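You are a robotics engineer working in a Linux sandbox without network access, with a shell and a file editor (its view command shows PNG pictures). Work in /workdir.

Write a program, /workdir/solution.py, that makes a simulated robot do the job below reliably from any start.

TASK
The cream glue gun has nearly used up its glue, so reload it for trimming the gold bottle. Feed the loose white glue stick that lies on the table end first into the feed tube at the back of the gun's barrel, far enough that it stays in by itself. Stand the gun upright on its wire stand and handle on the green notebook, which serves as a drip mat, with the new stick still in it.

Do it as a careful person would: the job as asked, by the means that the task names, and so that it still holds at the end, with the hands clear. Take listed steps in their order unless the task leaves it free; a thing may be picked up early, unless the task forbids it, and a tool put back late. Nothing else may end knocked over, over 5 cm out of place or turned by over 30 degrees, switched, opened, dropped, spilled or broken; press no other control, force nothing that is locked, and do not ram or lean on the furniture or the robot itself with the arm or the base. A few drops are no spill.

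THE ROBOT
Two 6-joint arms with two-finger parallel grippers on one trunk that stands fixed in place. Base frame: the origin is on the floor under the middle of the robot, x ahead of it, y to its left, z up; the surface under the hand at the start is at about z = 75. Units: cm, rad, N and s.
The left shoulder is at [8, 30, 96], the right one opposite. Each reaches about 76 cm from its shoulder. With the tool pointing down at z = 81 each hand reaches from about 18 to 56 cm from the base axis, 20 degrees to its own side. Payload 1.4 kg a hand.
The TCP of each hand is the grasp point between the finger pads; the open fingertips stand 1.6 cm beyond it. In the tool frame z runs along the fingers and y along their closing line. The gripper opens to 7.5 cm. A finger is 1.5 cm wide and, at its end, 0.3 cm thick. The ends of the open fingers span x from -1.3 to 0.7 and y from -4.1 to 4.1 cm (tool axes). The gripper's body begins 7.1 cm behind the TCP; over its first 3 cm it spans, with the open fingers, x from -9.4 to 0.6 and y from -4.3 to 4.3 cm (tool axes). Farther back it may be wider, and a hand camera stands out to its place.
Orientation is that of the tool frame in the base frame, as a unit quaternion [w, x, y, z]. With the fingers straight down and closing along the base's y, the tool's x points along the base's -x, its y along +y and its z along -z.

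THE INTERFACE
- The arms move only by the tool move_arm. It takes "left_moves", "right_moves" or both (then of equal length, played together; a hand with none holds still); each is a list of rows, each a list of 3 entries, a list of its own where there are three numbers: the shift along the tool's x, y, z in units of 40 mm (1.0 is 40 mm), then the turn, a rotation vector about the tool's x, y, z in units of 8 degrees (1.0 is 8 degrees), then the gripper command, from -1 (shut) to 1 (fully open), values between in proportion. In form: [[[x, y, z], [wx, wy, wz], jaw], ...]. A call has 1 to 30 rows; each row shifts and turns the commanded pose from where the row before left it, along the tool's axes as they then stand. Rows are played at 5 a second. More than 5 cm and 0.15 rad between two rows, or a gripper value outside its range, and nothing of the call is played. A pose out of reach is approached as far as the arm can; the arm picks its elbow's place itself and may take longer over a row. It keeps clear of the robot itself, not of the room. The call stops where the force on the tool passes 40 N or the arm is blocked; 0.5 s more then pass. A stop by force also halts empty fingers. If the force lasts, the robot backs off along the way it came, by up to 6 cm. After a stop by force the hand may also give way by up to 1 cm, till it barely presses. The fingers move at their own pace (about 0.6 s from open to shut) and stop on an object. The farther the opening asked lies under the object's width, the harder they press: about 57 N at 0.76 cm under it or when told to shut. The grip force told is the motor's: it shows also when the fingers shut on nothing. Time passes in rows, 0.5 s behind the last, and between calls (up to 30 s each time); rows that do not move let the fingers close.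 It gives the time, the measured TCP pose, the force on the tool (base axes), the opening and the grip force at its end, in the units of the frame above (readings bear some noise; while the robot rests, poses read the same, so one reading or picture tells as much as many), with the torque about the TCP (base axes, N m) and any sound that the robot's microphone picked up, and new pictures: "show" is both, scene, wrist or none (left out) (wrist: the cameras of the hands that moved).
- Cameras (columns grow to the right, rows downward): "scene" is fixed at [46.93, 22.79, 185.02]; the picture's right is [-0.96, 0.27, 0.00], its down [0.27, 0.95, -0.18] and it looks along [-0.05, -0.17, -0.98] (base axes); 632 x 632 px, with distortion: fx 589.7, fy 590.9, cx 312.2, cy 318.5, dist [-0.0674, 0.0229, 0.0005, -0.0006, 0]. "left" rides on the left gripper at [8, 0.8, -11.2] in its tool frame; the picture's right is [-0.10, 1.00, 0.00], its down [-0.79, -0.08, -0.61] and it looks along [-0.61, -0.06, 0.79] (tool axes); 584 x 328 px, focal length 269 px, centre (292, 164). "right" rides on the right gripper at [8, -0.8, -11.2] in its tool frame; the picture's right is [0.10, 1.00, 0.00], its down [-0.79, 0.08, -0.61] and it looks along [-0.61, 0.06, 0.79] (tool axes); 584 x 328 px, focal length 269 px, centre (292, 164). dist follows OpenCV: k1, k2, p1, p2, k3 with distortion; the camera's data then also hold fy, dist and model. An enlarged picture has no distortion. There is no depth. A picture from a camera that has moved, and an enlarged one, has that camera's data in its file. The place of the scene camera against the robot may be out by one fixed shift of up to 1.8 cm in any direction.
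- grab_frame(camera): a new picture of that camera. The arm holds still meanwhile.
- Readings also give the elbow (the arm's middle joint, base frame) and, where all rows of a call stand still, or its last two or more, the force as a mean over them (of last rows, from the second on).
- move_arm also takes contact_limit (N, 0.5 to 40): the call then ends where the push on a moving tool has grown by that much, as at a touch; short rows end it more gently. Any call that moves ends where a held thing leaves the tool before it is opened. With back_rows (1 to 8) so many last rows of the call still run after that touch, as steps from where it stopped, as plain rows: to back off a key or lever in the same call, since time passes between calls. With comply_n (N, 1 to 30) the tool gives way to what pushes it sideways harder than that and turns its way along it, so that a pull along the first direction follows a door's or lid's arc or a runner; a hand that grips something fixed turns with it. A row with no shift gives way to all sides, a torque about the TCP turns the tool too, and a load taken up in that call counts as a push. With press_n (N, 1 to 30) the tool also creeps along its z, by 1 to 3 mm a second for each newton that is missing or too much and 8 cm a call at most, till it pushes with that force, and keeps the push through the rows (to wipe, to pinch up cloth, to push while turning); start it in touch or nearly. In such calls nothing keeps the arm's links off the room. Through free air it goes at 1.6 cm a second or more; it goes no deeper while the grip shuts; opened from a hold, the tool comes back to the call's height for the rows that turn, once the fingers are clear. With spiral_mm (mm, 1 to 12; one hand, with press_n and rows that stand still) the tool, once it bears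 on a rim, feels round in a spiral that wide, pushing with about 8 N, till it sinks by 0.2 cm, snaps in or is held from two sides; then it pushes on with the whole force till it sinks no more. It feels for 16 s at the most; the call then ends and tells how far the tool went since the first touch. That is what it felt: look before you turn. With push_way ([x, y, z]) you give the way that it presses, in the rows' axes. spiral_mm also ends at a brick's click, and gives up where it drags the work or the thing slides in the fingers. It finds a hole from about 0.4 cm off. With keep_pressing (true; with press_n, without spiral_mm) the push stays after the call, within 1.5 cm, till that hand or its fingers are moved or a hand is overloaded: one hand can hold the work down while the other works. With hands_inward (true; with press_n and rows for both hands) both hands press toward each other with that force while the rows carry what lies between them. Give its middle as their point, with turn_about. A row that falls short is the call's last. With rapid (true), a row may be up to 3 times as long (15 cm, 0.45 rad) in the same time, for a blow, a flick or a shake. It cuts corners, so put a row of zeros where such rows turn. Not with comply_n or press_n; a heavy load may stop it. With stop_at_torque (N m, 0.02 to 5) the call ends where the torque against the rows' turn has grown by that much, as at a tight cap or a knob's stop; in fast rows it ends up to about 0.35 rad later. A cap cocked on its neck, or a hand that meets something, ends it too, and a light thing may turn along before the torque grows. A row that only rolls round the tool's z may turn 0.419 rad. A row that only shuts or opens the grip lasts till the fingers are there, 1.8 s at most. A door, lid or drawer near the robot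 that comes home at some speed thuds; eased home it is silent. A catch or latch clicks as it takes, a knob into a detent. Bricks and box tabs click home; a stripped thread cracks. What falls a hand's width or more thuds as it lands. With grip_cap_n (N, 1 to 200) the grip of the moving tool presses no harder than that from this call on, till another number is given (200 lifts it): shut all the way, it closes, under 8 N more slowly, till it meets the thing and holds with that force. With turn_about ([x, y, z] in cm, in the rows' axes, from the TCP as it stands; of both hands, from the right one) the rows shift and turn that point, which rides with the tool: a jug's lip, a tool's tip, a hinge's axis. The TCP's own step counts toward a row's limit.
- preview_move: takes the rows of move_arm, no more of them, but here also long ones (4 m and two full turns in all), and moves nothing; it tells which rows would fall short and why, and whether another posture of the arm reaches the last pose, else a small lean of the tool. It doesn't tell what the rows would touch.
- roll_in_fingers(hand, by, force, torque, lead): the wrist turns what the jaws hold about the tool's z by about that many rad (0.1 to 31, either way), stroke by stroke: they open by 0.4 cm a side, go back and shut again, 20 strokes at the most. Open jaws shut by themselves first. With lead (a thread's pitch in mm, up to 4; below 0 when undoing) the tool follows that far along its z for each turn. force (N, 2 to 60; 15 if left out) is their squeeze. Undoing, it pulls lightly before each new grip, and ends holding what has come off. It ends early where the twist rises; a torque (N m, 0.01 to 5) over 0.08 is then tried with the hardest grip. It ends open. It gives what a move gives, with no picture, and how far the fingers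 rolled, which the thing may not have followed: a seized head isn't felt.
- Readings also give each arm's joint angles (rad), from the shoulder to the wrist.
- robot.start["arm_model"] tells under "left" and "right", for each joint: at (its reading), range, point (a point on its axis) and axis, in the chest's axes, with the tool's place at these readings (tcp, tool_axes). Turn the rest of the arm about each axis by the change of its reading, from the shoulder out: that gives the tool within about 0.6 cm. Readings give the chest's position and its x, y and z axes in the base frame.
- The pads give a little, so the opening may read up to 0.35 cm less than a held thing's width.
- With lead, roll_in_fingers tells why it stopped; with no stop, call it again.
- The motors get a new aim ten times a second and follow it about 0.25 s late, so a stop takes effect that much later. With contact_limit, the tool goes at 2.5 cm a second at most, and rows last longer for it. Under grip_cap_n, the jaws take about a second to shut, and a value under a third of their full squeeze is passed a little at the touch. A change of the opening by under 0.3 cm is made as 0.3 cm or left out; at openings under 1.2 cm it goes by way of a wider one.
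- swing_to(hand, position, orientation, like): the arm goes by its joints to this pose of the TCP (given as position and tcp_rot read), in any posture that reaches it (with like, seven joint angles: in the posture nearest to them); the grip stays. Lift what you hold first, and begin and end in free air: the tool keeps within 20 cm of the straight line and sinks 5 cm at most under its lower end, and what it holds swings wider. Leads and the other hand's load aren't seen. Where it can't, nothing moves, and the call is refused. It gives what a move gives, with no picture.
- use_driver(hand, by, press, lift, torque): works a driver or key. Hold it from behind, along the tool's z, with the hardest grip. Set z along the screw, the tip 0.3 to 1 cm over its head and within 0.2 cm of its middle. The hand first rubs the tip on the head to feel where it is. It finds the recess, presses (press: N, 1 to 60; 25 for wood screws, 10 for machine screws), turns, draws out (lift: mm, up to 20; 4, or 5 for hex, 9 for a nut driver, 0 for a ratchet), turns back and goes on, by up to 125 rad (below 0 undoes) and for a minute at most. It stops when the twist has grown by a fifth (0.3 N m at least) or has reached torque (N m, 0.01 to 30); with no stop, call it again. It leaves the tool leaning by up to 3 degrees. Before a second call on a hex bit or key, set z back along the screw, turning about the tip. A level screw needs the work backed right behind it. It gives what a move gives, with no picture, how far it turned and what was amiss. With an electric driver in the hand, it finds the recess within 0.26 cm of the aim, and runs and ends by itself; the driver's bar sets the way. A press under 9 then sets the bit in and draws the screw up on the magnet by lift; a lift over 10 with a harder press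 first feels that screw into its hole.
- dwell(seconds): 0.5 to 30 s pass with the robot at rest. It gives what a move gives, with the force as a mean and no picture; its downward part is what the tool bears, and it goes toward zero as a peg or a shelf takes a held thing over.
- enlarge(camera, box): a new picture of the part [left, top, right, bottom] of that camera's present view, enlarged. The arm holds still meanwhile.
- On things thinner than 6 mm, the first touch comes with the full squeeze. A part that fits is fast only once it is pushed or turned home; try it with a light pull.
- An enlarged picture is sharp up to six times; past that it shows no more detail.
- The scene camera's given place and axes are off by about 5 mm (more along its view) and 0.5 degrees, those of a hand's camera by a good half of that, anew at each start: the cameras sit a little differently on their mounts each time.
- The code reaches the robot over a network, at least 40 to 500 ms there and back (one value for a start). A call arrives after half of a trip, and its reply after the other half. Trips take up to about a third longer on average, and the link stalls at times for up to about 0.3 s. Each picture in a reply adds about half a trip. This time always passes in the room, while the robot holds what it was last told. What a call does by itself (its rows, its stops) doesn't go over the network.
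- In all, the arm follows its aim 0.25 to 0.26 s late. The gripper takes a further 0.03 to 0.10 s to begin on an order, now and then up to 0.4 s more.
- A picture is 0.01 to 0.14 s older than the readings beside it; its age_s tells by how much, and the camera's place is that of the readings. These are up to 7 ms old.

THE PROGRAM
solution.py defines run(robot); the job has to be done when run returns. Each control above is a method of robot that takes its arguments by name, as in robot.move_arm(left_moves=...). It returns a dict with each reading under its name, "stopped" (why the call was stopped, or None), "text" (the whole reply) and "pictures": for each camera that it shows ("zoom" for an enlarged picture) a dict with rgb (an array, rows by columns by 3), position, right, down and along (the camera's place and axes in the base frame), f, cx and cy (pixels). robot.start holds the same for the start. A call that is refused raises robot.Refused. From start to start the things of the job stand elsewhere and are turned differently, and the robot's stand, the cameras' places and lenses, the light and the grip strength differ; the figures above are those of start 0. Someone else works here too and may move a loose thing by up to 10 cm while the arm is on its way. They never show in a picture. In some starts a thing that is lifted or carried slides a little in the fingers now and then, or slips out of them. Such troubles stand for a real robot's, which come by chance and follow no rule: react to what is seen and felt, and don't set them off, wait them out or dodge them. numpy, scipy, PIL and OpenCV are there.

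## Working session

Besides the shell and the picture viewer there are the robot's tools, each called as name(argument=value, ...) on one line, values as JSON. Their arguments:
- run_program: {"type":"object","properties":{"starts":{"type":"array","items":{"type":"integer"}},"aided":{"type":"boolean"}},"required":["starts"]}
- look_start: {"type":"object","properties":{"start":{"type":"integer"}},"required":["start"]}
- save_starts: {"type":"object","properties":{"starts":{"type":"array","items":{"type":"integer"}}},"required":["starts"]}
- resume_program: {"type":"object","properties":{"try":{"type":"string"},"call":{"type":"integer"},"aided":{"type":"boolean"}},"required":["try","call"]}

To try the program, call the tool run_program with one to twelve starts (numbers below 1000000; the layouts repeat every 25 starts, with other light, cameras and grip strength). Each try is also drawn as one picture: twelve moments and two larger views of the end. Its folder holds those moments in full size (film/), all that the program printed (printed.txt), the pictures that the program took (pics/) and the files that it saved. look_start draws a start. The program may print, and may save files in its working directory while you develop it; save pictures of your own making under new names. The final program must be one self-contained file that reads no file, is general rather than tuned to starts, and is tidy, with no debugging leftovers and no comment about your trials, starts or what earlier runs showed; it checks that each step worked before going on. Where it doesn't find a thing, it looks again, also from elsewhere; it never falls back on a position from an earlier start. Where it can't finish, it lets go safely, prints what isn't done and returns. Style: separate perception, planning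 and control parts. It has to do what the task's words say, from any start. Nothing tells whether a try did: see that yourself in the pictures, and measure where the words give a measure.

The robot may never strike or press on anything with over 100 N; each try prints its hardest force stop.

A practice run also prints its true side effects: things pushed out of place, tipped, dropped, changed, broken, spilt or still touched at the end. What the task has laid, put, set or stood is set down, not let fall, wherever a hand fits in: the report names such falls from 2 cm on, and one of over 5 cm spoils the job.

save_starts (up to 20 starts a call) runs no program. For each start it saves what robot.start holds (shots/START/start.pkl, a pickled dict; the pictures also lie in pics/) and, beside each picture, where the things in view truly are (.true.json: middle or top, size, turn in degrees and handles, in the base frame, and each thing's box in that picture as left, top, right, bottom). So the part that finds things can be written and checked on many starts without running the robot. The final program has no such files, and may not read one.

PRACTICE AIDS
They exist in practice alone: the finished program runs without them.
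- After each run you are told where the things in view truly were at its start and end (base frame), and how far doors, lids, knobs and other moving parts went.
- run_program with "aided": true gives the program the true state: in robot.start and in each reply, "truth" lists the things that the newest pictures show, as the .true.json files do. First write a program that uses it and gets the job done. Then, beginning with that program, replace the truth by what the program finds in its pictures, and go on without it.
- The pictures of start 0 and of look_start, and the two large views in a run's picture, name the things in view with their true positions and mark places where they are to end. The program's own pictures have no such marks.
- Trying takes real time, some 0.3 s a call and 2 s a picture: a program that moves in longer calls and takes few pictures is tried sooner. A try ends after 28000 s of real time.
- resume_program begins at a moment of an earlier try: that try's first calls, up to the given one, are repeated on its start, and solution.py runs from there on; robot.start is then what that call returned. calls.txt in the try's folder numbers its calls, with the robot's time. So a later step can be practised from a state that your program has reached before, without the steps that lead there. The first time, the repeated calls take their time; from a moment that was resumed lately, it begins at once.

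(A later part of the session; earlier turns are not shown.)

```bash
cd /workdir/dev; grep "push\|stick_depth\|dab\|enter\|gauge \|FAULT" ../runs/021_start58/log.txt | cut -c1-130 | sed -n 8,90p; grep "push\|stick_depth" ../runs/021_start57/log.txt; grep -v "gauge\|dab\|push\|rod\|TEXT" ../runs/021_start52/log.txt | cut -c1-170 | sed -n 17,42p
```

```text
[66] gauge stick False 0.59 0.76
[67] dab [-0.1  -0.01 -0.06]
[68] dab [-0.05  0.05 -0.13]
[69] dab [-0.1   0.01 -0.03]
[70] dab [ 0.11 -0.02  0.03]
[71] dab [0.07 0.   0.01]
[74] gauge False [0.71, 0.74, 0.75]
[74] gauge stick False 0.51 0.63
[74] entered? [0.   0.25 0.03] 0.3
[74] FAULT push
[75] push 4.0 0.05 0.3 true 0.3 [-0.01  0.3   0.07]
[76] push 6.0 0.11 0.41 true 0.39 [-0.1   0.49  0.06]
[77] push 8.0 0.21 0.62 true 0.66 [-0.17  0.78  0.09]
[78] push 10.0 0.48 1.1 true 1.11 [-0.23  1.34  0.1 ]
[79] push 11.59 0.57 1.67 true 1.69 [-0.26  1.97  0.14]
[80] push 11.49 0.66 2.33 true 2.36 [-0.26  2.63  0.15]
[83] gauge False [0.77, 0.74, 0.77]
[83] push 8.94 0.31 2.61 true 2.64 [-0.02  2.61 -0.01]
[90] stick_depth 1.0 2.85 2.64
[94] gauge True [0.65, 0.74, 0.75]
[100] gauge False [0.67, 0.73, 0.65]
[105] gauge False [0.65, 0.73, 0.62]
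[108] gauge False [0.68, 0.72, 0.65]
[108] push 4.0 0.32 2.82 true 2.64 [0.15 2.82 0.32]
[109] push 6.0 0.04 2.86 true 2.64 [0.06 2.94 0.35]
[110] push 8.0 0.04 2.9 true 2.72 [-0.    3.06  0.39]
[117] stick_depth 1.0 2.85 2.72
[122] gauge True [0.67, 0.74, 0.74]
[128] gauge False [0.66, 0.73, 0.63]
[134] gauge False [0.67, 0.73, 0.64]
[137] gauge False [0.68, 0.73, 0.63]
[137] push 4.0 0.35 2.87 true 2.69 [0.1  2.87 0.3 ]
[138] push 5.76 0.04 2.91 true 2.69 [0.05 2.98 0.37]
[139] push 7.76 0.03 2.93 true 2.77 [0.01 3.08 0.41]
[140] push 9.76 0.1 3.03 true 2.86 [-0.08  3.26  0.47]
[147] stick_depth 1.0 2.95 2.86
[173] stick_depth 1.0 2.7 2.8
[213] stick_depth 1.0 2.8 2.88
[135] push 4.0 0.05 0.26 true 0.3 [ 0.05  0.26 -0.  ]
[136] push 6.0 0.16 0.42 true 0.44 [-0.01  0.5   0.03]
[137] push 8.0 0.17 0.6 true 0.61 [-0.11  0.76  0.06]
[138] push 10.0 0.23 0.83 true 0.83 [-0.15  1.07  0.12]
[139] push 12.0 0.68 1.51 true 1.55 [-0.3   1.83  0.17]
[140] push 12.6 0.93 2.43 true 2.49 [-0.4   2.78  0.21]
[143] push 11.97 0.91 3.34 true 3.44 [-0.41  3.66  0.26]
[146] push 9.5 0.38 3.72 true 3.66 [-0.22  3.94  0.24]
[149] push 8.54 0.19 3.91 true 3.79 [-0.18  4.09  0.28]
[156] stick_depth 1.0 3.8 3.89
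[184] stick_depth 1.0 3.55 3.86
[81] held_gun 0.49 [51.64 -7.59 81.46] -1.96 1.51 [-1.41 -0.54] ([52.1, -7.3, 81.5], -1.0, 2) ev 52.53
[82] stick_depth 1.0 3.95 3.97
[85] book_at 0.36 [44.84 26.92 76.3 ] 113.93 0.99
[86] lifted 3.46 3.46 ([51.5, -6.5, 86.7], 0.0, 6)
[86] stand [48.03 26.69 76.3 ] 85.93 2.26 0.76
[86] FAULT carry_to
[91] PRINT Trouble: the glue gun has slipped out of the fingers.
[97] gun_at 0.62 0.92 [40.18 26.4  81.41] 56.46 0.41 ([40.3, 25.8, 82.7], 57.0, 0)
[98] stick_depth 1.0 3.8 3.95
[100] book_at 0.51 [45.02 27.13 76.3 ] 114.94 0.99
[101] gun_at 0.62 0.93 [39.84 25.77 82.71] 56.45 0.41 ([40.3, 25.8, 82.7], 57.0, 0)
[101] final -0.49 -3.78
[108] gun_ahead 0.47 [ 0.31  0.92 -0.3 ] [ 1.53 -0.98 -2.75]
[114] gun_ahead 0.48 [ 0.05 -0.03 -0.02] [-0.26 -0.02 -0.14]
[120] held_gun 0.59 [39.84 25.75 82.71] 56.56 0.35 [-0.28 -0.21] ([40.3, 25.8, 82.7], 57.0, 0) ev 87.35
[122] gripped 0.0
[122] PRINT Trouble: the fingers did not shut squarely on the gun.
[129] gun_at 0.62 0.92 [40.18 26.4  81.41] 56.46 0.42 ([40.3, 25.8, 82.7], 57.0, 0)
[130] stick_depth 1.0 3.8 3.95
[132] book_at 0.51 [45.02 27.13 76.3 ] 114.96 0.99
[133] gun_at 0.62 0.93 [39.84 25.77 82.71] 56.45 0.41 ([40.3, 25.8, 82.7], 57.0, 0)
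[133] final -0.5 -3.78
[140] gun_ahead 0.45 [ 0.19  0.99 -0.38] [ 1.3  -0.7  -2.63]
[146] gun_ahead 0.45 [-0.03 -0.04  0.05] [ 0.56 -0.56 -0.16]
[152] held_gun 0.59 [39.84 25.74 82.71] 56.55 0.36 [-0.28 -0.23] ([40.3, 25.8, 82.7], 57.0, 0) ev 87.36
[154] gripped 0.0
```

```bash
cd /workdir; wc -l src/*.py; cat dev/mk.sh
```

```text
  110 src/a_geometry.py
  144 src/b_shapes.py
  247 src/c_track.py
  183 src/d1_find.py
  144 src/d2_feed.py
   87 src/e_arm.py
  154 src/f_plan.py
  170 src/g_control.py
  512 src/h_job.py
 1751 total
#!/bin/bash
cd /workdir; cat src/*.py dev/spy.py "$@" > solution.py; echo "run=_wrap(run)" >> solution.py; python3 -c "import solution"
```

```bash
cd /workdir; cat src/h_job.py
```

```text
# ======================================================================================
# Control: the work of each hand
# ======================================================================================

def need(result, problem):
    if result is None:
        raise Trouble(problem)
    return result


class StickHand:
    """The hand that feeds the stick."""

    OPENING = 3.0
    FEED_DEPTH = BORE_DEPTH - 0.05
    MOST_PUSH = 28.0
    FLEX = 0.04     # cm a newton by which the arm's links bend, unseen by its readings

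    def __init__(self, hand, eyes):
        self.hand, self.eyes = hand, eyes
        self.grasp = None
        self.found_at = None    # where the stick was at first
        self.laying = None      # the tool's pose for laying the held stick there
        self.gauge = None       # set while the hand is at the tube
        self.roll = 0.0         # of the hand round the bore

    @property
    def has_stick(self):
        return self.hand.holding and self.hand.gap < 1.4

    def check_hold(self):
        if not self.has_stick:
            raise Trouble("the glue stick is not in the fingers")

    def find(self):
        """Look for the lying stick, with the hand out of the way."""
        self.hand.park()
        stick = self.eyes.find_stick()
        self.found_at = self.found_at or stick
        return stick

    def pick(self, gun, obstacles):
        """Take the stick off the table, clear of these parts (in the gun's axes).

        A narrow gap shows that only the fingers' ends have it; it is then laid down and taken anew.
        """
        hand = self.hand
        for least_gap in (0.88, 0.88, 0.88, 0.6):
            stick = self.find()
            self.grasp = plan_stick_grasp(hand.model, stick, gun, obstacles, self.OPENING)
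            if self._straddle(stick):
                hand.set_opening(0)
                self.laying = Pose([*self.found_at.p[:2], min(hand.pose.p[2], TABLE_Z + 2)], hand.pose.R)
                if self.has_stick and hand.rise(5) and self.has_stick and hand.gap > least_gap:
                    return
            say('pick failed',hand.gap)
            self.retire()
        raise Trouble("the glue stick could not be picked up")

    def _straddle(self, stick):
        """Bring the open fingers down round the stick's middle; tells whether it still lies there."""
        hand, grasp = self.hand, self.grasp
        hand.opening = self.OPENING
        hand.move(hand.model.in_reach(grasp.tool(stick).shifted(14 * EZ)))
        for height in (5.0, 2.5):
            above = grasp.tool(stick).shifted(EZ * height)
            hand.move(above)
            hand.settle(above, tolerance=0.3)
            stick = self.eyes.stick_at(stick, hand.side)
            if stick is None:
                return False
        tool = grasp.tool(stick)
        hand.settle(tool.shifted(1.5 * EZ))
        hand.follow([hand.aim.shifted(EZ * (tool.p[2] - 1.3 - hand.aim.p[2]))], 0.8, rest=1)
        stick = self.eyes.stick_at(stick, hand.side)
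        if stick is None:
            return False
        aside, along, _ = stick.inverse()(hand.pose(grasp.held.p))
        say('down',aside,along,_)
        return abs(aside) < 0.9 and abs(along) < 0.9

    def _with_tip_at(self, depth, away=0.0):
        """The tool with the stick along the bore, its tip this deep and so far off toward the hand's side."""
        return feed_pose(self.gauge.tube, self.gauge.held, self.roll, turn(EY * self.roll) @ [0, depth, away])

    def _come_beside_mouth(self, gun, held):
        """Bring the hand, with the stick or without, to where its camera has the tube in view."""
        hand, with_stick = self.hand, self.hand.opening == 0
        gauge = FeedGauge(self.eyes.cameras, hand, gun, held)
        self.roll = plan_feed_roll(hand.model, gauge.tube, held)
        self.gauge = gauge
        waiting = self._with_tip_at(-3, 8)
        hand.rise(waiting.p[2] - hand.aim.p[2] - 3)
        hand.move(waiting)
        for depth, away in ((-1.8, 4.5), (-2.8, 4.0), (-1.0, 5.5), (-2.0, 3.5)):
            if with_stick:
                self.check_hold()
            hand.move(self._with_tip_at(depth, away))
            hand.settle(self._with_tip_at(depth, away), tolerance=0.4)
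            if self.has_stick == with_stick and gauge.measure(with_stick):
                return gauge
        raise Trouble("the stick and the feed tube can't be made out together")

    def _line_up(self, gun):
        """Bring the stick in line with the bore, its tip just short of the mouth."""
        hand, gauge = self.hand, self._come_beside_mouth(gun, self.grasp.held)
        say('tip',gauge.tip,gauge.held(STICK_TIP),gauge.held.R[:,1])
        hand.follow([self._with_tip_at(-2.5, away) for away in (3, 0)], 1.5)
        hand.stroke(self._with_tip_at(-1.2), gauge.way)
        for _ in range(7):
            seen = gauge.measure()
            slant = np.linalg.norm(turn_between(hand.pose.R @ gauge.held.R[:, 1], gauge.way))
            say('tip',gauge.tip,slant/DEG)
            if seen and np.linalg.norm(gauge.tip + 0.7 * EY) < 0.35 and slant < 2 * DEG:
                return
            hand.stroke(self._with_tip_at(-0.7) @ hand.pose.inverse() @ hand.aim, gauge.way)
            self.check_hold()
        raise Trouble("the stick does not line up with the feed tube")

    def enter(self, gun):
        """Dab the tip at the mouth until it is in: the bore leaves only a millimetre of play.

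        Gives the aim at which the tip rests in the mouth.
        """
        self._line_up(gun)
        hand, gauge = self.hand, self.gauge
        gain = np.array([0.6, 1.0, 0.6])
        for _ in range(25):
            point, way = gauge.held(STICK_TIP), gauge.way
            hand.stroke(hand.trimmed(gauge.tube.R @ (gain * (0.1 * EY - gauge.tip)), point, way), way)
            self.check_hold()
            gain = np.full(3, 0.45)
            aside, deep, up = gauge.tip
            say('dab',gauge.tip)
            if np.hypot(aside, up) > 0.1 or deep < -0.05:
                continue
            resting = hand.aim
            hand.press(resting, 3.5 * way, point)
            seen = gauge.measure()
            aside, deep, up = gauge.tip
            say('entered?',gauge.tip,tdepth())
            if seen and deep > 0.03 and np.hypot(aside, up) < (0.22 if deep > 0.17 else 0.11):
                return resting
            hand.follow([resting.shifted(-1.5 * way)], 0.8)
            hand.stroke(resting.shifted(-0.8 * way), way)
            gauge.measure()
            gain[1] = 1.0
        raise Trouble("the stick does not enter the feed tube")

    def push(self, resting, holder):
        """Push the stick down the bore, no harder than it takes, with the gun held against it."""
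        hand, gauge = self.hand, self.gauge
        point, way = gauge.held(STICK_TIP), gauge.way
        start = hand.pose(point)

        def lean(force):
            aim = resting.shifted(way * ((hand.pose(point) - start) @ way))
            hand.press(aim, force * way, point, holder.bracing(-force * way))

        force = force_when_seen = 4.0
        limit, depth = self.MOST_PUSH, gauge.tip[1]
        for _ in range(40):
            lean(force)
            self.check_hold()
            progress = gauge.tip[1] - self.FLEX * (force - force_when_seen) - depth
            depth += progress
            if depth > 2.6 and progress > 0.1 and gauge.measure(with_stick=False):
                force_when_seen, depth = force, gauge.tip[1]
            say('push',force,progress,depth,'true',tdepth(),gauge.tip)
            if progress > 0.3 and depth > 1.5:
                limit = min(force + 4, self.MOST_PUSH)
            missing = self.FEED_DEPTH - depth
            home = missing < 0.15 or (missing < 0.35 and progress < 0.08)
            if home or force >= limit:
                break
            force += np.clip(5 * (min(0.6 * missing + 0.05, 0.8) - progress), -3, 2)
        for share in (0.35, 0.0):
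            lean(share * force)
        if depth < 1.0:
            raise Trouble("the stick does not go down the feed tube")

    def leave_stick(self):
        """Open the fingers and draw them off the stick sideways."""
        hand = self.hand
        hand.set_opening(self.OPENING)
        clear = hand.aim.shifted(-4 * hand.aim.R[:, 2])
        hand.follow([clear], 1.0)
        hand.move(clear.shifted(-4 * clear.R[:, 2] - 7 * self.gauge.way))
        self.gauge = None

    def regrip(self, gun, depth):
        """Take the stick, which is this deep in the tube, 4.5 cm behind the mouth. Gives the aim there."""
        hand = self.hand
        hand.opening = self.OPENING
        gauge = self._come_beside_mouth(gun, held_stick(28 * DEG).shifted(-0.6 * EZ))
        for away in (3, 0):
            hand.move(self._with_tip_at(0.5, away), 1.5)
            hand.settle(self._with_tip_at(0.5, away))
        gauge.measure(with_stick=False)
        hand.settle(self._with_tip_at(0.5))
        hand.set_opening(0)
        self.check_hold()
        gauge.measure(with_stick=False)
        gauge.held = gauge.held @ Pose(EY * (depth - gauge.tip[1]))
        return hand.aim

    def retire(self):
        """Leave the stick in the tube or lay it back, if it is still held, and take the hand out of the way."""
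        hand = self.hand
        if self.gauge is not None:
            if hand.holding and self.gauge.tip[1] > 0.5:
                self.leave_stick()
            else:
                hand.follow([hand.pose.shifted(-5 * self.gauge.way)], 1.0)
        for height, step in ((14, 2.5), (2, 2.0), (-1, 0.6)):
            if hand.holding:
                hand.move(hand.model.in_reach(self.laying.shifted(EZ * height)), step)
        self.gauge = None
        if hand.opening == 0:
            hand.set_opening(self.OPENING)
        hand.park()


class GunHand:
    """A hand that holds and carries the gun."""

    CARRY_HEIGHT = 22.0     # lifts the cord clear of what it lies on

    def __init__(self, hand, eyes):
        self.hand, self.eyes = hand, eyes
        self.grip = None
        self.gun = None         # as the scene camera last saw it
        self.seen_from = None   # the tool's pose at that time
        self.resting = None     # the aim at which the hand just holds the gun on the ground
        self.places = []        # while the gun is lifted: where it can be put down

    def check_hold(self):
        if not self.hand.holding:
            raise Trouble("the glue gun has slipped out of the fingers")

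    def tool_for(self, gun):
        """The tool's pose that puts the held gun there."""
        hold = self.grip.tool.p
        return self.seen_from.turned(turn_vector(gun.R @ self.gun.R.T)).shifted(gun(hold) - self.gun(hold))

    def sight(self, ground=None):
        """See how the gun lies in the hand; tells whether it showed. `ground` is the height that it rests at."""
        now, then = self.hand.pose, self.seen_from
        expected = self.gun.turned(turn_vector(now.R @ then.R.T), self.gun(self.grip.tool.p)).shifted(now.p - then.p)
        if ground is not None:
            expected = expected.shifted(EZ * (ground - underside(expected)))
        seen = self.eyes.held_gun(expected, self.grip)
        self.gun, self.seen_from = seen or expected, now
        return seen is not None

    def take(self, gun, grip):
        """Grip the gun where it rests, without lifting it."""
        hand, hold = self.hand, grip.tool.p
        felt = ahead = gun      # in the frame of the hand's readings
        swing = plan_gun_swing(hand.model, gun, grip)
        self.gun, self.grip = gun, grip

        def tool(back):
            return (felt @ grip.tool).turned(EZ * swing).shifted(back * gun.R @ grip.way_in)

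        hand.opening = grip.opening
        hand.rise(TABLE_Z + 19 - hand.pose.p[2])
        hand.move(hand.model.in_reach(tool(12).shifted(5 * EZ)))
        for back, reach, trust in ((12, 3.0, 1.0), (7, 1.0, 0.6)):
            short_of_it = hand.model.in_reach(tool(back))
            hand.move(short_of_it)
            hand.settle(short_of_it, tolerance=0.4)
            ahead = need(self.eyes.gun_ahead(hand.side, ahead, reach), "the glue gun is not where it was")
            felt = felt.shifted(trust * (ahead(hold) - felt(hold)))
            swing = plan_gun_swing(hand.model, felt, grip)
        hand.move(tool(0), 1.5)
        hand.settle(tool(0))
        self.seen_from = hand.pose
        if not self.sight(underside(gun)) or np.linalg.norm(self.gun(hold) - gun(hold)) > 1.5:
            raise Trouble("the glue gun is not where it was")
        hand.set_opening(grip.width + 0.9)
        hand.set_opening(0)
        say('gripped',hand.gap)
        if abs(hand.gap - grip.width) > 0.6:
            raise Trouble("the fingers did not shut squarely on the gun")
        self.gun = gun.turned(EZ * swing, gun(hold))
        self.straighten(underside(gun))

    def straighten(self, ground):
        """Turn the hand until the gun rests squarely on the ground, which has this height."""
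        for turns_left in (3, 2, 1, 0):
            seen = self.sight(ground)
            settled = at_rest(self.gun, ground)
            if not seen or not turns_left or self.gun.angle(settled) < 3 * DEG:
                break
            self.hand.nudge(self.tool_for(settled))
        self.resting = self.hand.aim

    def bracing(self, force):
        """This hand and its aim for holding against a push; the table takes a part of it."""
        return self.hand, self.hand.pressing(self.resting, 0.6 * force * [1, 1, 0])

    def lift(self):
        """Take the gun off the ground, and make sure that the grip is as good as it was."""
        gap = self.hand.gap
        self.places = [at_rest(self.gun, underside(self.gun))]
        self.hand.rise(9, 2.0)
        say('lifted',gap,self.hand.gap,gt())
        self.check_hold()
        if self.hand.gap < gap - 0.4:
            raise Trouble("the glue gun has slid in the fingers")

    def carry_to(self, place):
        """Bring the lifted gun over this place, the higher the farther it has to go and turn."""
        hand, tool = self.hand, self.tool_for(place)
        self.places[1:] = [place]
        height = min(self.CARRY_HEIGHT, 7 + np.linalg.norm((tool.p - hand.pose.p)[:2]) + 7 * tool.angle(hand.pose))
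        top = Pose([*hand.aim.p[:2], tool.p[2] + height], hand.aim.R)
        for pose in (top, tool.shifted(EZ * height), tool.shifted(EZ * 9)):
            hand.move(hand.model.in_reach(pose), 2.0)
            self.check_hold()
        self._hover(place)

    def _hover(self, place):
        """Hold the gun squarely a little over its place, however it hangs in the fingers."""
        goal = place.shifted(3.5 * EZ)
        for _ in range(4):
            seen = self.sight()
            offset = np.linalg.norm(self.gun(FEET) - goal(FEET), axis=1).max()
            if seen and self.gun.angle(goal) < 3 * DEG and offset < 0.8:
                return
            self.hand.settle(self.tool_for(goal), tolerance=0.3, tries=3)
            self.check_hold()

    def lower(self, place):
        """Let the gun down until it sinks no more. Pressing it down would drag its stand, which folds."""
        hand, tool = self.hand, self.tool_for(place)
        stalls = 0
        for _ in range(20):
            height = hand.pose.p[2]
            hand.nudge(Pose([*tool.p[:2], height - 0.7], tool.R))
            self.check_hold()
            stalls = stalls + 1 if height - hand.pose.p[2] < 0.2 else 0
            say('lower',hand.pose.p-tool.p,height-hand.pose.p[2],gt())
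            if stalls >= (1 if hand.pose.p[2] < tool.p[2] + 1.5 else 2):
                break
        hand.press(hand.pose, -EZ)
        say('rested',hand.pose.p-tool.p,gt())
        if abs(hand.pose.p[2] - tool.p[2]) > 3.5:
            raise Trouble("the gun did not come to rest at the height of its place")
        self.sight(underside(place))
        self.resting = hand.aim

    def shift_to(self, place):
        self.lift()
        self.carry_to(place)
        self.lower(place)
        self.places = []

    def let_go(self):
        """Take the strain off the resting gun, open the fingers and draw them off it."""
        hand = self.hand
        self.places = []
        if hand.holding:
            hand.press(hand.pose, -1.5 * EZ)
            hand.set_opening(hand.gap + 0.6)
        elif hand.opening == 0:
            hand.rise(3, 1.2)
        hand.set_opening(self.grip.opening)
        if hand.pose.p[2] < TABLE_Z + 16:
            hand.move(hand.model.in_reach(hand.aim.shifted(self.gun.R @ self.grip.way_out)), 1.2)
        self.grip = None
        hand.park()

    def retire(self):
        """Put the gun on the nearest known place if it is lifted, and take the hand out of the way."""
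        if self.grip is None:
            return
        if self.hand.holding and self.places:
            place = min(self.places, key=self.hand.pose.distance)
            with suppress(Trouble):
                self.carry_to(place)
                self.lower(place)
        self.let_go()


# ======================================================================================
# The job
# ======================================================================================

class Job:
    """Looks how things stand, does what is still missing, and looks again."""

    ROUNDS = 16
    FIRM_DEPTH = 3.3

    def __init__(self, robot):
        self.failures = (Trouble, robot.Refused)
        left, right = Hand(robot, "left"), Hand(robot, "right")
        self.eyes = Eyes(Cameras(robot, [left, right]))
        self.holder, self.helper = GunHand(left, self.eyes), GunHand(right, self.eyes)
        self.feeder = StickHand(right, self.eyes)
        self.found_at = None    # where the gun was at first
        self.pushes = 0         # how often the stick was pushed into the tube
        self.depth = None       # of the new stick in the tube, once it is there
        self.stood_at = None    # where the gun was let go on the notebook

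    @property
    def is_loaded(self):
        """The stick is well down the tube, or as far as several pushes got it."""
        return bool(self.depth) and (self.depth > self.FIRM_DEPTH or self.pushes >= 3)

    def run(self):
        for _ in range(self.ROUNDS):
            try:
                if self.work():
                    print(f"Done: the stick is {self.depth:.1f} cm deep in the gun, which stands on the notebook.")
                    return
            except self.failures as trouble:
                print(f"Trouble: {trouble}.")
                for worker in (self.helper, self.feeder, self.holder):
                    with suppress(*self.failures):
                        worker.retire()
        print("Not done:", "the gun was not seen to stand on the notebook." if self.depth else
              "the stick is not in the gun, and the gun is not on the notebook.")

    def work(self):
        """One round; tells whether it found nothing left to do."""
        eyes = self.eyes
        gun = (self.stood_at and eyes.gun_at(self.stood_at)) or eyes.find_gun()
        self.found_at, self.stood_at = self.found_at or gun, None
        if not stands(gun):
            self.right_gun(gun)
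            return False
        self.depth = eyes.stick_depth(gun) if self.pushes else None
        if self.is_loaded:
            book = eyes.find_book()
            if room_on_book(book, gun(GUN_HOLD)) > 0 and gun.p[2] < book.p[2] - 0.5:
                gun = need(eyes.gun_at(gun.shifted(EZ * BOOK_HEIGHT)), "the glue gun is not where it was")
            say('final',room_on_book(book, gun(FEET)),room_on_book(book, gun(NOZZLE)))
            if room_on_book(book, gun(FEET)) > 0.3:
                if gun.R[2, 1] < -3.5 * DEG:
                    raise Trouble("the gun's wire stand has folded")
                return True
            self.holder.take(gun, TOP_GRIP)
        else:
            self.load(gun)
        self.stand_gun()
        return False

    def right_gun(self, gun):
        """Stand the fallen gun up, or lay it where that can be done."""
        arm, other_arm = self.holder.hand.model, self.helper.hand.model
        taker, grip, place = plan_righting(arm, other_arm, gun, self.eyes.find_free_spots(gun, self.found_at))
        say('righting',taker is arm,grip.tool.p,grip.tool.R[:,2],place.p,place.yaw/DEG,place.tilt/DEG)
        worker = self.holder if taker is arm else self.helper
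        worker.take(gun, grip)
        worker.shift_to(place)
        worker.let_go()

    def load(self, gun):
        """Feed the stick into the standing gun, which the other hand holds against the push."""
        holder, feeder = self.holder, self.feeder
        if self.depth:
            holder.take(gun, TOP_GRIP)
        elif gun.inverse()(feeder.find().p)[1] > -3:    # the holding hand would be in the way
            feeder.pick(gun, GUN)
            feeder.hand.park()
            holder.take(gun, TOP_GRIP)
        else:
            holder.take(gun, TOP_GRIP)
            feeder.pick(holder.gun, GUN + [TOP_GRIP.hand])
        if ease_of_feeding(feeder.hand.model, holder.gun) < 0.15:
            spots = self.eyes.find_free_spots(gun, self.found_at)
            holder.shift_to(plan_feed_place(holder.hand.model, feeder.hand.model, gun, spots))
        while not self.is_loaded:
            resting = feeder.regrip(holder.gun, self.depth) if self.depth else feeder.enter(holder.gun)
            self.pushes += 1
            feeder.push(resting, holder)
            feeder.leave_stick()
            holder.sight(underside(holder.gun))
            self.depth = self.eyes.stick_depth(holder.gun)
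            need(self.depth, "the stick did not stay in the feed tube")
        feeder.retire()

    def stand_gun(self):
        """Carry the held gun to the notebook, and let go once it stands well on it."""
        holder, eyes = self.holder, self.eyes
        book = eyes.find_book()
        stand = plan_stand(holder.hand.model, book, holder.gun.yaw)
        holder.lift()
        for least_room in (0.8, 0.8, 0.5, 0.4):
            say('stand',stand.p,stand.yaw/DEG,room_on_book(book,stand(FEET)),room_on_book(book,stand(NOZZLE)))
            holder.carry_to(stand)
            if self.fits(stand, eyes.book_at(book), least_room):
                holder.lower(stand)
                if self.fits(holder.gun, eyes.book_at(book), least_room):
                    holder.let_go()
                    self.stood_at = Pose.level(*holder.gun.p[:2], book.p[2], holder.gun.yaw)
                    return
            book = eyes.find_book()
            stand = plan_stand(holder.hand.model, book, holder.gun.yaw)
        raise Trouble("the gun does not come to stand squarely on the notebook")

    @staticmethod
    def fits(gun, book, least_room):
        return (book is not None and gun.tilt < 7 * DEG and room_on_book(book, gun(FEET)) > least_room
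                and room_on_book(book, gun(NOZZLE)) > 8 * (least_room - 0.8))


def run(robot):
    Job(robot).run()
```

```bash
cd /workdir; cat src/d1_find.py src/g_control.py
```

```text
# ======================================================================================
# Perception: finding the things of the job
# ======================================================================================

WORK_AREA = np.array([[24.0, -60.0], [88.0, 62.0]])


class Colours:
    """How much each pixel looks like wood, something pale, something dark, or the green cover."""

    def __init__(self, picture):
        tone = tones(cv2.GaussianBlur(picture.rgb.astype(np.float32), (0, 0), 0.7))
        brown = (tone[..., 1] < -0.2) & (tone[..., 2] < tone[..., 1] - 0.12)
        off = tone - np.median(tone[brown] if brown.mean() > 0.02 else tone.reshape(-1, 3), axis=0)
        self.green = greenness(tone)
        self.wood = ramp(off[..., 1], 0.25, 0.15) * brown
        self.dark = ramp(off[..., 0], -0.1, -0.45)
        self.pale = (ramp(off[..., 1], 0.1, 0.25) * ramp(off[..., 2], 0.25, 0.45) * ramp(off[..., 0], -0.1, 0.15)
                     * (1 - self.green))


def sweep(picture, marks, turns, cell, count):
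    """The `count` best places and turns on the table for a pattern of marks.

    A mark is a colour map, points of the thing, and a weight for that colour being found there.
    """
    pad = int(np.ceil(max(np.abs(points).max() for _, points, _ in marks) * 1.5 / cell))
    xs, ys = (np.arange(low - pad * cell, high + pad * cell, cell) for low, high in WORK_AREA.T)
    ground = np.stack([*np.meshgrid(xs, ys, indexing="ij"), np.full((len(xs), len(ys)), TABLE_Z)], axis=-1)
    rows, columns = len(xs) - 2 * pad, len(ys) - 2 * pad
    scores = np.zeros((len(turns), rows, columns), np.float32)
    for image, points, weight in marks:
        levels = np.floor(points[:, 2])
        for level in np.unique(levels):
            layer = points[levels == level]
            plan = sample(image.astype(np.float32), picture.project(ground + EZ * layer[:, 2].mean()), outside=0)
            plan *= weight / len(points)
            for score, angle in zip(scores, turns):
                for i, j in np.round(layer @ turn(EZ * angle).T[:, :2] / cell).astype(int) + pad:
                    score += plan[i:i + rows, j:j + columns]
    found = []
    for _ in range(count):
        k, i, j = np.unravel_index(scores.argmax(), scores.shape)
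        found.append(Pose.level(xs[i + pad], ys[j + pad], TABLE_Z, turns[k]))
        alike = np.abs(wrapped(np.arange(len(turns)) - k, len(turns))) < len(turns) / 4
        scores[alike, max(i - pad // 2, 0):i + pad // 2, max(j - pad // 2, 0):j + pad // 2] = -np.inf
    return found


def beside(distance, *lines):
    """Points so far to either side of these rows of points."""
    return np.vstack([line + side * distance * unit(np.cross(line[-1] - line[0], EZ))
                      for line in lines for side in (-1, 1)])


def gun_guesses(picture, posture):
    colours = Colours(picture)
    limbs = posture(MOUTH + np.outer(np.arange(2, 14, 1.5), BORE)), posture(np.linspace([0, -6, 2], [0, -2.5, 5.3], 4))
    black_bits = posture([part.points.mean(axis=0) for part in (COLLAR, NOZZLE_SLEEVE, CORD_SLEEVE)])
    marks = [(colours.pale, beside(0.8, *limbs), 1.3), (colours.pale, beside(3.3, *limbs), -1.0),
             (ndimage.maximum_filter(colours.dark, 5), black_bits, 0.6)]
    return [place @ posture for place in sweep(picture, marks, np.arange(0, 360, 5) * DEG, 0.4, 10)]


def stick_guesses(picture):
    colours = Colours(picture)
    spine = np.outer(np.linspace(-4.4, 4.4, 9), EY) + EZ * STICK_RADIUS
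    past_ends = np.outer([-6.6, -5.9, 5.9, 6.6], EY) + EZ * STICK_RADIUS
    marks = [(colours.pale, spine, 1.2), (colours.pale, beside(1.2, spine), -1.0), (colours.pale, past_ends, -0.6)]
    return [pose.shifted(EZ * STICK_RADIUS) for pose in sweep(picture, marks, np.arange(0, 180, 5) * DEG, 0.3, 4)]


def book_guesses(picture):
    colours = Colours(picture)
    grid = steps_along([EX, EY], [1, 1], 1 / 4)
    rim = grid[np.abs(grid).max(axis=1) > 0.99]
    cover, border = (grid * [*(BOOK_HALF - 0.6), 0], rim * [*(BOOK_HALF + 0.8), 0])
    marks = [(colours.green - 2 * colours.wood, cover + EZ * BOOK_HEIGHT, 1.0),
             (colours.green - 0.1 * colours.wood, border + EZ * BOOK_HEIGHT, -1.5)]
    return [pose.shifted(EZ * BOOK_HEIGHT) for pose in sweep(picture, marks, np.arange(0, 180, 4) * DEG, 0.5, 1)]


def gun_from_above(picture, expected, reach=1.5, swing=0.0, lean=0.0, parts=GUN):
    """The gun in a picture from above: up to `reach` cm aside, `swing` rad turned, `lean` rad tilted.

    It may look a little larger or smaller than expected, but is given at the expected height.
    """
    freedom = np.sqrt(np.square([[2, 2, 1.5], [lean, lean, 0.2]]) @ expected.R ** 2).ravel()
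    fits = []
    for twist in steps_along(turn(EZ * expected.yaw).T, [lean, lean, swing], 8 * DEG):
        pose = expected.turned(twist, expected(GUN_HOLD))
        pose = slide_outline(parts, pose, picture, steps_along([EX, EY], [reach, reach], 0.35), 0.35)
        fits.append(fit_outline(parts, pose, [picture], freedom, (1, 0.7, 0.5, 0.25), GUN_HOLD))
    fit = max(fits, key=Fit.evidence)
    sight = fit.pose(GUN_HOLD) - picture.pose.p
    fit.pose = fit.pose.shifted(sight / sight[2] * (expected(GUN_HOLD) - fit.pose(GUN_HOLD))[2])
    return fit


def gun_from_hand(picture, expected, reach, prior=None):
    """The gun in the picture of a hand's camera, whose axes may be some degrees off."""
    fits = []
    for shift in steps_along([picture.pose.R[:, 2]], [0.6 * reach], 1.5):
        across = steps_along(picture.pose.R.T[:2], [reach, reach], 0.25)
        pose = slide_outline(GUN, expected.shifted(shift), picture, across, 0.25)
        fits.append(fit_outline(GUN, pose, [picture], [2] * 3 + [0.06] * 3, (1, 0.7, 0.5, 0.25), GUN_HOLD,
                                prior or expected))
    return max(fits, key=Fit.quality)


def lying_stick(picture, expected, reach=0.8, play=0.0):
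    """The stick on the table, up to `reach` cm aside; `play` is how far the camera's height may be off."""
    shifts = steps_along([EX, EY], [reach, reach], 0.15)
    pose = slide_outline(STICK, expected, picture, shifts, 0.2)
    return fit_outline(STICK, pose, [picture], [1, 1, play, 0.04 * play, 0, 0.2], (0.9, 0.9, 0.6, 0.4, 0.25))


def lying_book(picture, expected):
    return fit_outline(BOOK, expected, [picture], [0.5, 0.5, 0, 0, 0, 0.05], (1.2, 0.8, 0.5))


def is_plain_rod(picture, stick):
    """Whether what lies there is pale and smooth all along, and no longer or wider than the stick."""
    spine = np.outer(np.linspace(-4.3, 4.3, 60), EY)
    pixels = picture.project(stick(np.array([spine + EX * x for x in (-0.3, 0, 0.3)])))
    roughness = np.median(np.abs(np.diff(tones(sample(picture.rgb, pixels))[..., 0], axis=1)))
    pale = Colours(picture).pale.astype(np.float32)
    beyond = sample(pale, picture.project(stick(np.outer([-6, 6], EY))))
    flanks = sample(pale, picture.project(stick(np.array([spine - 1.3 * EX, spine + 1.3 * EX])))).mean(axis=1)
    say('rod',roughness*100,sample(pale, pixels).mean(),beyond,flanks)
    return roughness < 0.035 and sample(pale, pixels).mean() > 0.6 and beyond.min() < 0.5 and flanks.max() < 0.65


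def depth_in_tube(picture, gun):
    """How deep the stick sits in the gun, going by how far it stands out; None if it is not there.

    It shows as a band of one hue that is bluer, or much lighter, than what lies on either side.
    """
    tube = gun @ TUBE
    lengths = np.arange(1.0, 2 * STICK_HALF, 0.05)
    blurred = cv2.GaussianBlur(picture.rgb.astype(np.float32), (0, 0), 0.08 * picture.scale(tube.p))
    hues = tones(blurred) * np.float32([0.25, 1, 1])
    across = unit(np.cross(tube.R[:, 1], tube.p - picture.pose.p))
    bands = []
    for aside, slant in product((-0.15, 0, 0.15), np.arange(-0.1, 0.11, 0.02)):
        spine = tube(np.outer(-lengths, EY)) + np.outer(aside + slant * lengths, across)
        left, *inner, right = (sample(hues, picture.project(spine + x * across)) for x in (-0.8, -0.3, 0, 0.3, 0.8))
        light, green, blue = np.transpose([inner[0] - left, inner[2] - right])
        contrast = np.maximum(blue - green, light - 0.075).min(axis=1)
        own = np.median(inner, axis=0)
        unlike = np.linalg.norm(own - np.median(own[lengths < 4], axis=0), axis=1)
        bands.append(ramp(contrast, 0.015, 0.045) * ramp(unlike, 0.3, 0.15))
    band = max(bands, key=np.sum)
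    end_face = 0.2      # the band seems longer by what shows of it
    depth = 2 * STICK_HALF + end_face - lengths[np.cumsum(band - 0.5).argmax()]
    say('stick_depth',band[lengths < 5.5].mean(),depth,tdepth())
    return depth if band[lengths < 5.5].mean() > 0.5 else None


def barest(picture, spots, gun):
    """Those of these spots that have the least round them but wood and the gun itself."""
    wood, eye = Colours(picture).wood.astype(np.float32), gun.inverse()(picture.pose.p)

    def clutter(spot):
        points = spot + steps_along([EX, EY], [13, 13], 1)
        own = np.any([part.hides(eye, gun.inverse()(points), 1.0) for part in ANY_GUN], axis=0)
        return np.mean(~own & (sample(wood, picture.project(points)) < 0.5))

    shares = np.array([clutter(spot) for spot in spots])
    return spots[shares < shares.min() + 0.03]


def green_match(picture, book):
    """Near 1 where the cover's green fills this outline, as far as it shows, and lies nowhere round it."""
    colours = Colours(picture)
    spots = steps_along([EX, EY], BOOK_HALF + 3, 0.4)
    room = (BOOK_HALF - np.abs(spots[:, :2])).min(axis=1)
    green, wood = (sample(image.astype(np.float32), picture.project(book(spots)), outside=0)
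                   for image in (colours.green, colours.wood))
    right = green[room > 0].sum()
    return right / (right + green[room < -0.8].sum() + wood[room > 0.8].sum() + 10)


# ======================================================================================
# Control: hands and cameras
# ======================================================================================

class Hand:
    """One arm, moved to poses in the base frame."""

    FULL_GAP = 7.5
    STIFFNESS = np.array([8000.0, 8000, 8000, 1000, 1000, 1000])       # of the joints, N cm a rad
    FRICTION_PLAY = np.array([3.0, 12.0, 7.0, 7.0, 7.0, 4.5]) / 1000   # lead that a joint needs to move

    def __init__(self, robot, side):
        self.robot, self.side = robot, side
        self.reading = robot.start
        chest = Pose(robot.start["chest position"], np.array(robot.start["chest axes"]).T)
        self.model = ArmModel(robot.start["arm_model"][side], chest)
        self.aim = self.pose
        self.last_way = np.zeros(6)     # which way each joint was last told to turn
        self.opening = self.gap if robot.start[side + "_grip_force"] < 5 else 0.0

    @property
    def pose(self):
        w, x, y, z = self.reading[self.side + "_tcp_rot"]
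        return Pose(self.reading[self.side + "_position"], Rotation.from_quat([x, y, z, w]).as_matrix())

    @property
    def gap(self):
        return self.reading[self.side + "_finger_gap"]

    @property
    def holding(self):
        return self.opening == 0 and self.gap > 0.5

    def rows(self, aims):
        """The rows of move_arm that lead from the present aim through these."""
        jaw = float(np.clip(2 * self.opening / self.FULL_GAP - 1, -1, 1))
        changes = [a.inverse() @ b for a, b in zip([self.aim] + aims, aims)]
        return [[(c.p / 4).tolist(), (turn_vector(c.R) / (8 * DEG)).tolist(), jaw] for c in changes]

    def note(self, reading, aim):
        """Take in the reply to a move toward `aim`; after a stop the arm aims at where it is."""
        self.reading = reading
        change = self.model.inverse(aim) - self.model.inverse(self.aim)
        self.last_way = np.where(np.abs(change) > 0.002, np.sign(change), self.last_way)
        played = not reading["stopped"] and "out of reach" not in reading["text"]
        self.aim = aim if played else self.pose
        return played

    def follow(self, poses, step=2.5, rest=0, helper=None):
        """Command the tool through these poses, `step` cm a row. Tells whether all rows were played.

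        `helper` is the other hand with a pose that it is to go to meanwhile.
        """
        aims = []
        for pose in poses:
            start = aims[-1] if aims else self.aim
            count = max(1, int(np.ceil(max(start.distance(pose) / step, start.angle(pose) / min(0.13, 0.05 * step)))))
            aims += [start.toward(pose, (i + 1) / count) for i in range(count)]
        ways = {self: aims}
        if helper is not None:
            other, goal = helper
            ways[other] = [other.aim.toward(goal, (i + 1) / len(aims)) for i in range(len(aims))]
        for first in range(0, len(aims) + rest, 30):
            legs = {hand: (way + way[-1:] * rest)[first:first + 30] for hand, way in ways.items()}
            reading = self.robot.move_arm(**{hand.side + "_moves": hand.rows(leg) for hand, leg in legs.items()})
            if not all([hand.note(reading, leg[-1]) for hand, leg in legs.items()]):
                return False
        return True

    def move(self, goal, step=2.5, rest=0):
        return self.follow(self.model.route(self.aim, goal), step, rest)

    def rise(self, height, step=2.5):
        return height <= 0 or self.move(self.model.in_reach(self.aim.shifted(EZ * height)), step)

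    def park(self, place=0):
        """Go up, clear of what stands on the table, and then to a lookout."""
        self.rise(TABLE_Z + 21 - self.pose.p[2])
        self.move(lookout(self.model, place))

    def set_opening(self, opening):
        self.opening = opening
        return self.follow([self.aim], rest=2)

    def nudge(self, goal):
        """One step toward a near pose, with the lead that the joints' friction takes."""
        joints = self.model.inverse(self.pose)
        change, lead = self.model.inverse(goal) - joints, self.model.inverse(self.aim) - joints
        way = np.sign(change) * (np.abs(change) > 0.002)
        lead += change + 0.8 * self.FRICTION_PLAY * way * (way != self.last_way)
        return self.follow([self.model.forward(self.model.limited(joints + lead))[0]], 1.0)

    def settle(self, goal, tolerance=0.2, tries=4):
        """Work off what friction and load leave between the tool and its goal."""
        for _ in range(tries):
            if goal.distance(self.pose) < tolerance and goal.angle(self.pose) < 1.5 * DEG:
                return
            self.nudge(goal)

    def pressing(self, aim, force, point=(0, 0, 0)):
        """`aim` with the joints led on by as much as it takes to put this force on `point` (tool axes)."""
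        joints = self.model.inverse(aim)
        lead = self.model.jacobian(joints, aim(point))[:3].T @ force / self.STIFFNESS
        return self.model.forward(self.model.limited(joints + lead))[0]

    def press(self, aim, force, point=(0, 0, 0), helper=None):
        return self.follow([self.pressing(aim, force, point)], 0.35, rest=1, helper=helper)

    def trimmed(self, shift, point, way):
        """The aim with `point` shifted; across `way` only by the joints that slide in a stroke along it."""
        joints = self.model.inverse(self.aim)
        slopes = self.model.jacobian(joints, self.aim(point))
        rates = np.abs(np.linalg.lstsq(slopes, [*way, 0, 0, 0], rcond=None)[0])
        ease = np.minimum(1.5 * rates / self.FRICTION_PLAY, 1) ** 2 / np.linalg.norm(slopes[:3], axis=0).clip(15)
        eased, ahead = slopes[:3] * ease, way * (shift @ way)
        change = ease * np.linalg.solve(eased.T @ eased + 0.01 * np.eye(6), eased.T @ (shift - ahead))
        return self.model.forward(joints + change)[0].shifted(ahead)

    def stroke(self, aim, way, run_up=1.5):
        """Draw back and come to `aim` along `way` with the joints sliding.

        Friction then leaves the tool about the same distance off its aim each time.
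        """
        joints = self.model.inverse(aim.shifted(-run_up * way))
        slack = np.clip(2 * (joints - self.model.inverse(aim)), -2 * self.FRICTION_PLAY, 2 * self.FRICTION_PLAY)
        drawn = self.model.forward(joints + slack)[0]
        return self.follow([drawn, drawn] + [aim.shifted(-back * way) for back in np.linspace(run_up, 0, 7)], 1.5)


class Cameras:
    """Takes pictures, whole or enlarged round given points."""

    def __init__(self, robot, hands):
        self.robot = robot
        self.hands = {hand.side: hand for hand in hands}
        self.lenses = {name: self.whole(name) for name in ("scene", *self.hands)}
        self.mounts = {side: hand.pose.inverse() @ self.lenses[side].pose for side, hand in self.hands.items()}

    def whole(self, name):
        return Picture(self.robot.grab_frame(camera=name)["pictures"][name])

    def viewpoints(self):
        """Names of cameras to look with, one after the other; the free hands move in between."""
        yield "scene"
        free = [hand for hand in self.hands.values() if not hand.holding]
        for place in (0, 1):
            for hand in free:
                hand.park(place)
            yield "scene"
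        for hand in free:
            for place in (1, 2, 3):
                hand.park(place)
                yield hand.side
            hand.park()

    def close_up(self, name, points, border):
        """An enlarged picture that shows these points with `border` cm round them."""
        lens = self.lenses[name]
        if name in self.hands:
            lens.pose = self.hands[name].pose @ self.mounts[name]
        points = np.atleast_2d(points)
        pixels, room = lens.project(points), border * lens.scale(points)[:, None]
        low = np.clip((pixels - room).min(axis=0), 0, lens.size)
        high = np.clip((pixels + room).max(axis=0), 0, lens.size)
        size = lens.size * np.clip(((high - low) / lens.size).max(), 1 / 6, 1)
        corner = np.clip((low + high - size) / 2, 0, lens.size - size)
        box = [int(round(v)) for v in (*corner, *(corner + size))]
        return Picture(self.robot.enlarge(camera=name, box=box)["pictures"]["zoom"])
```

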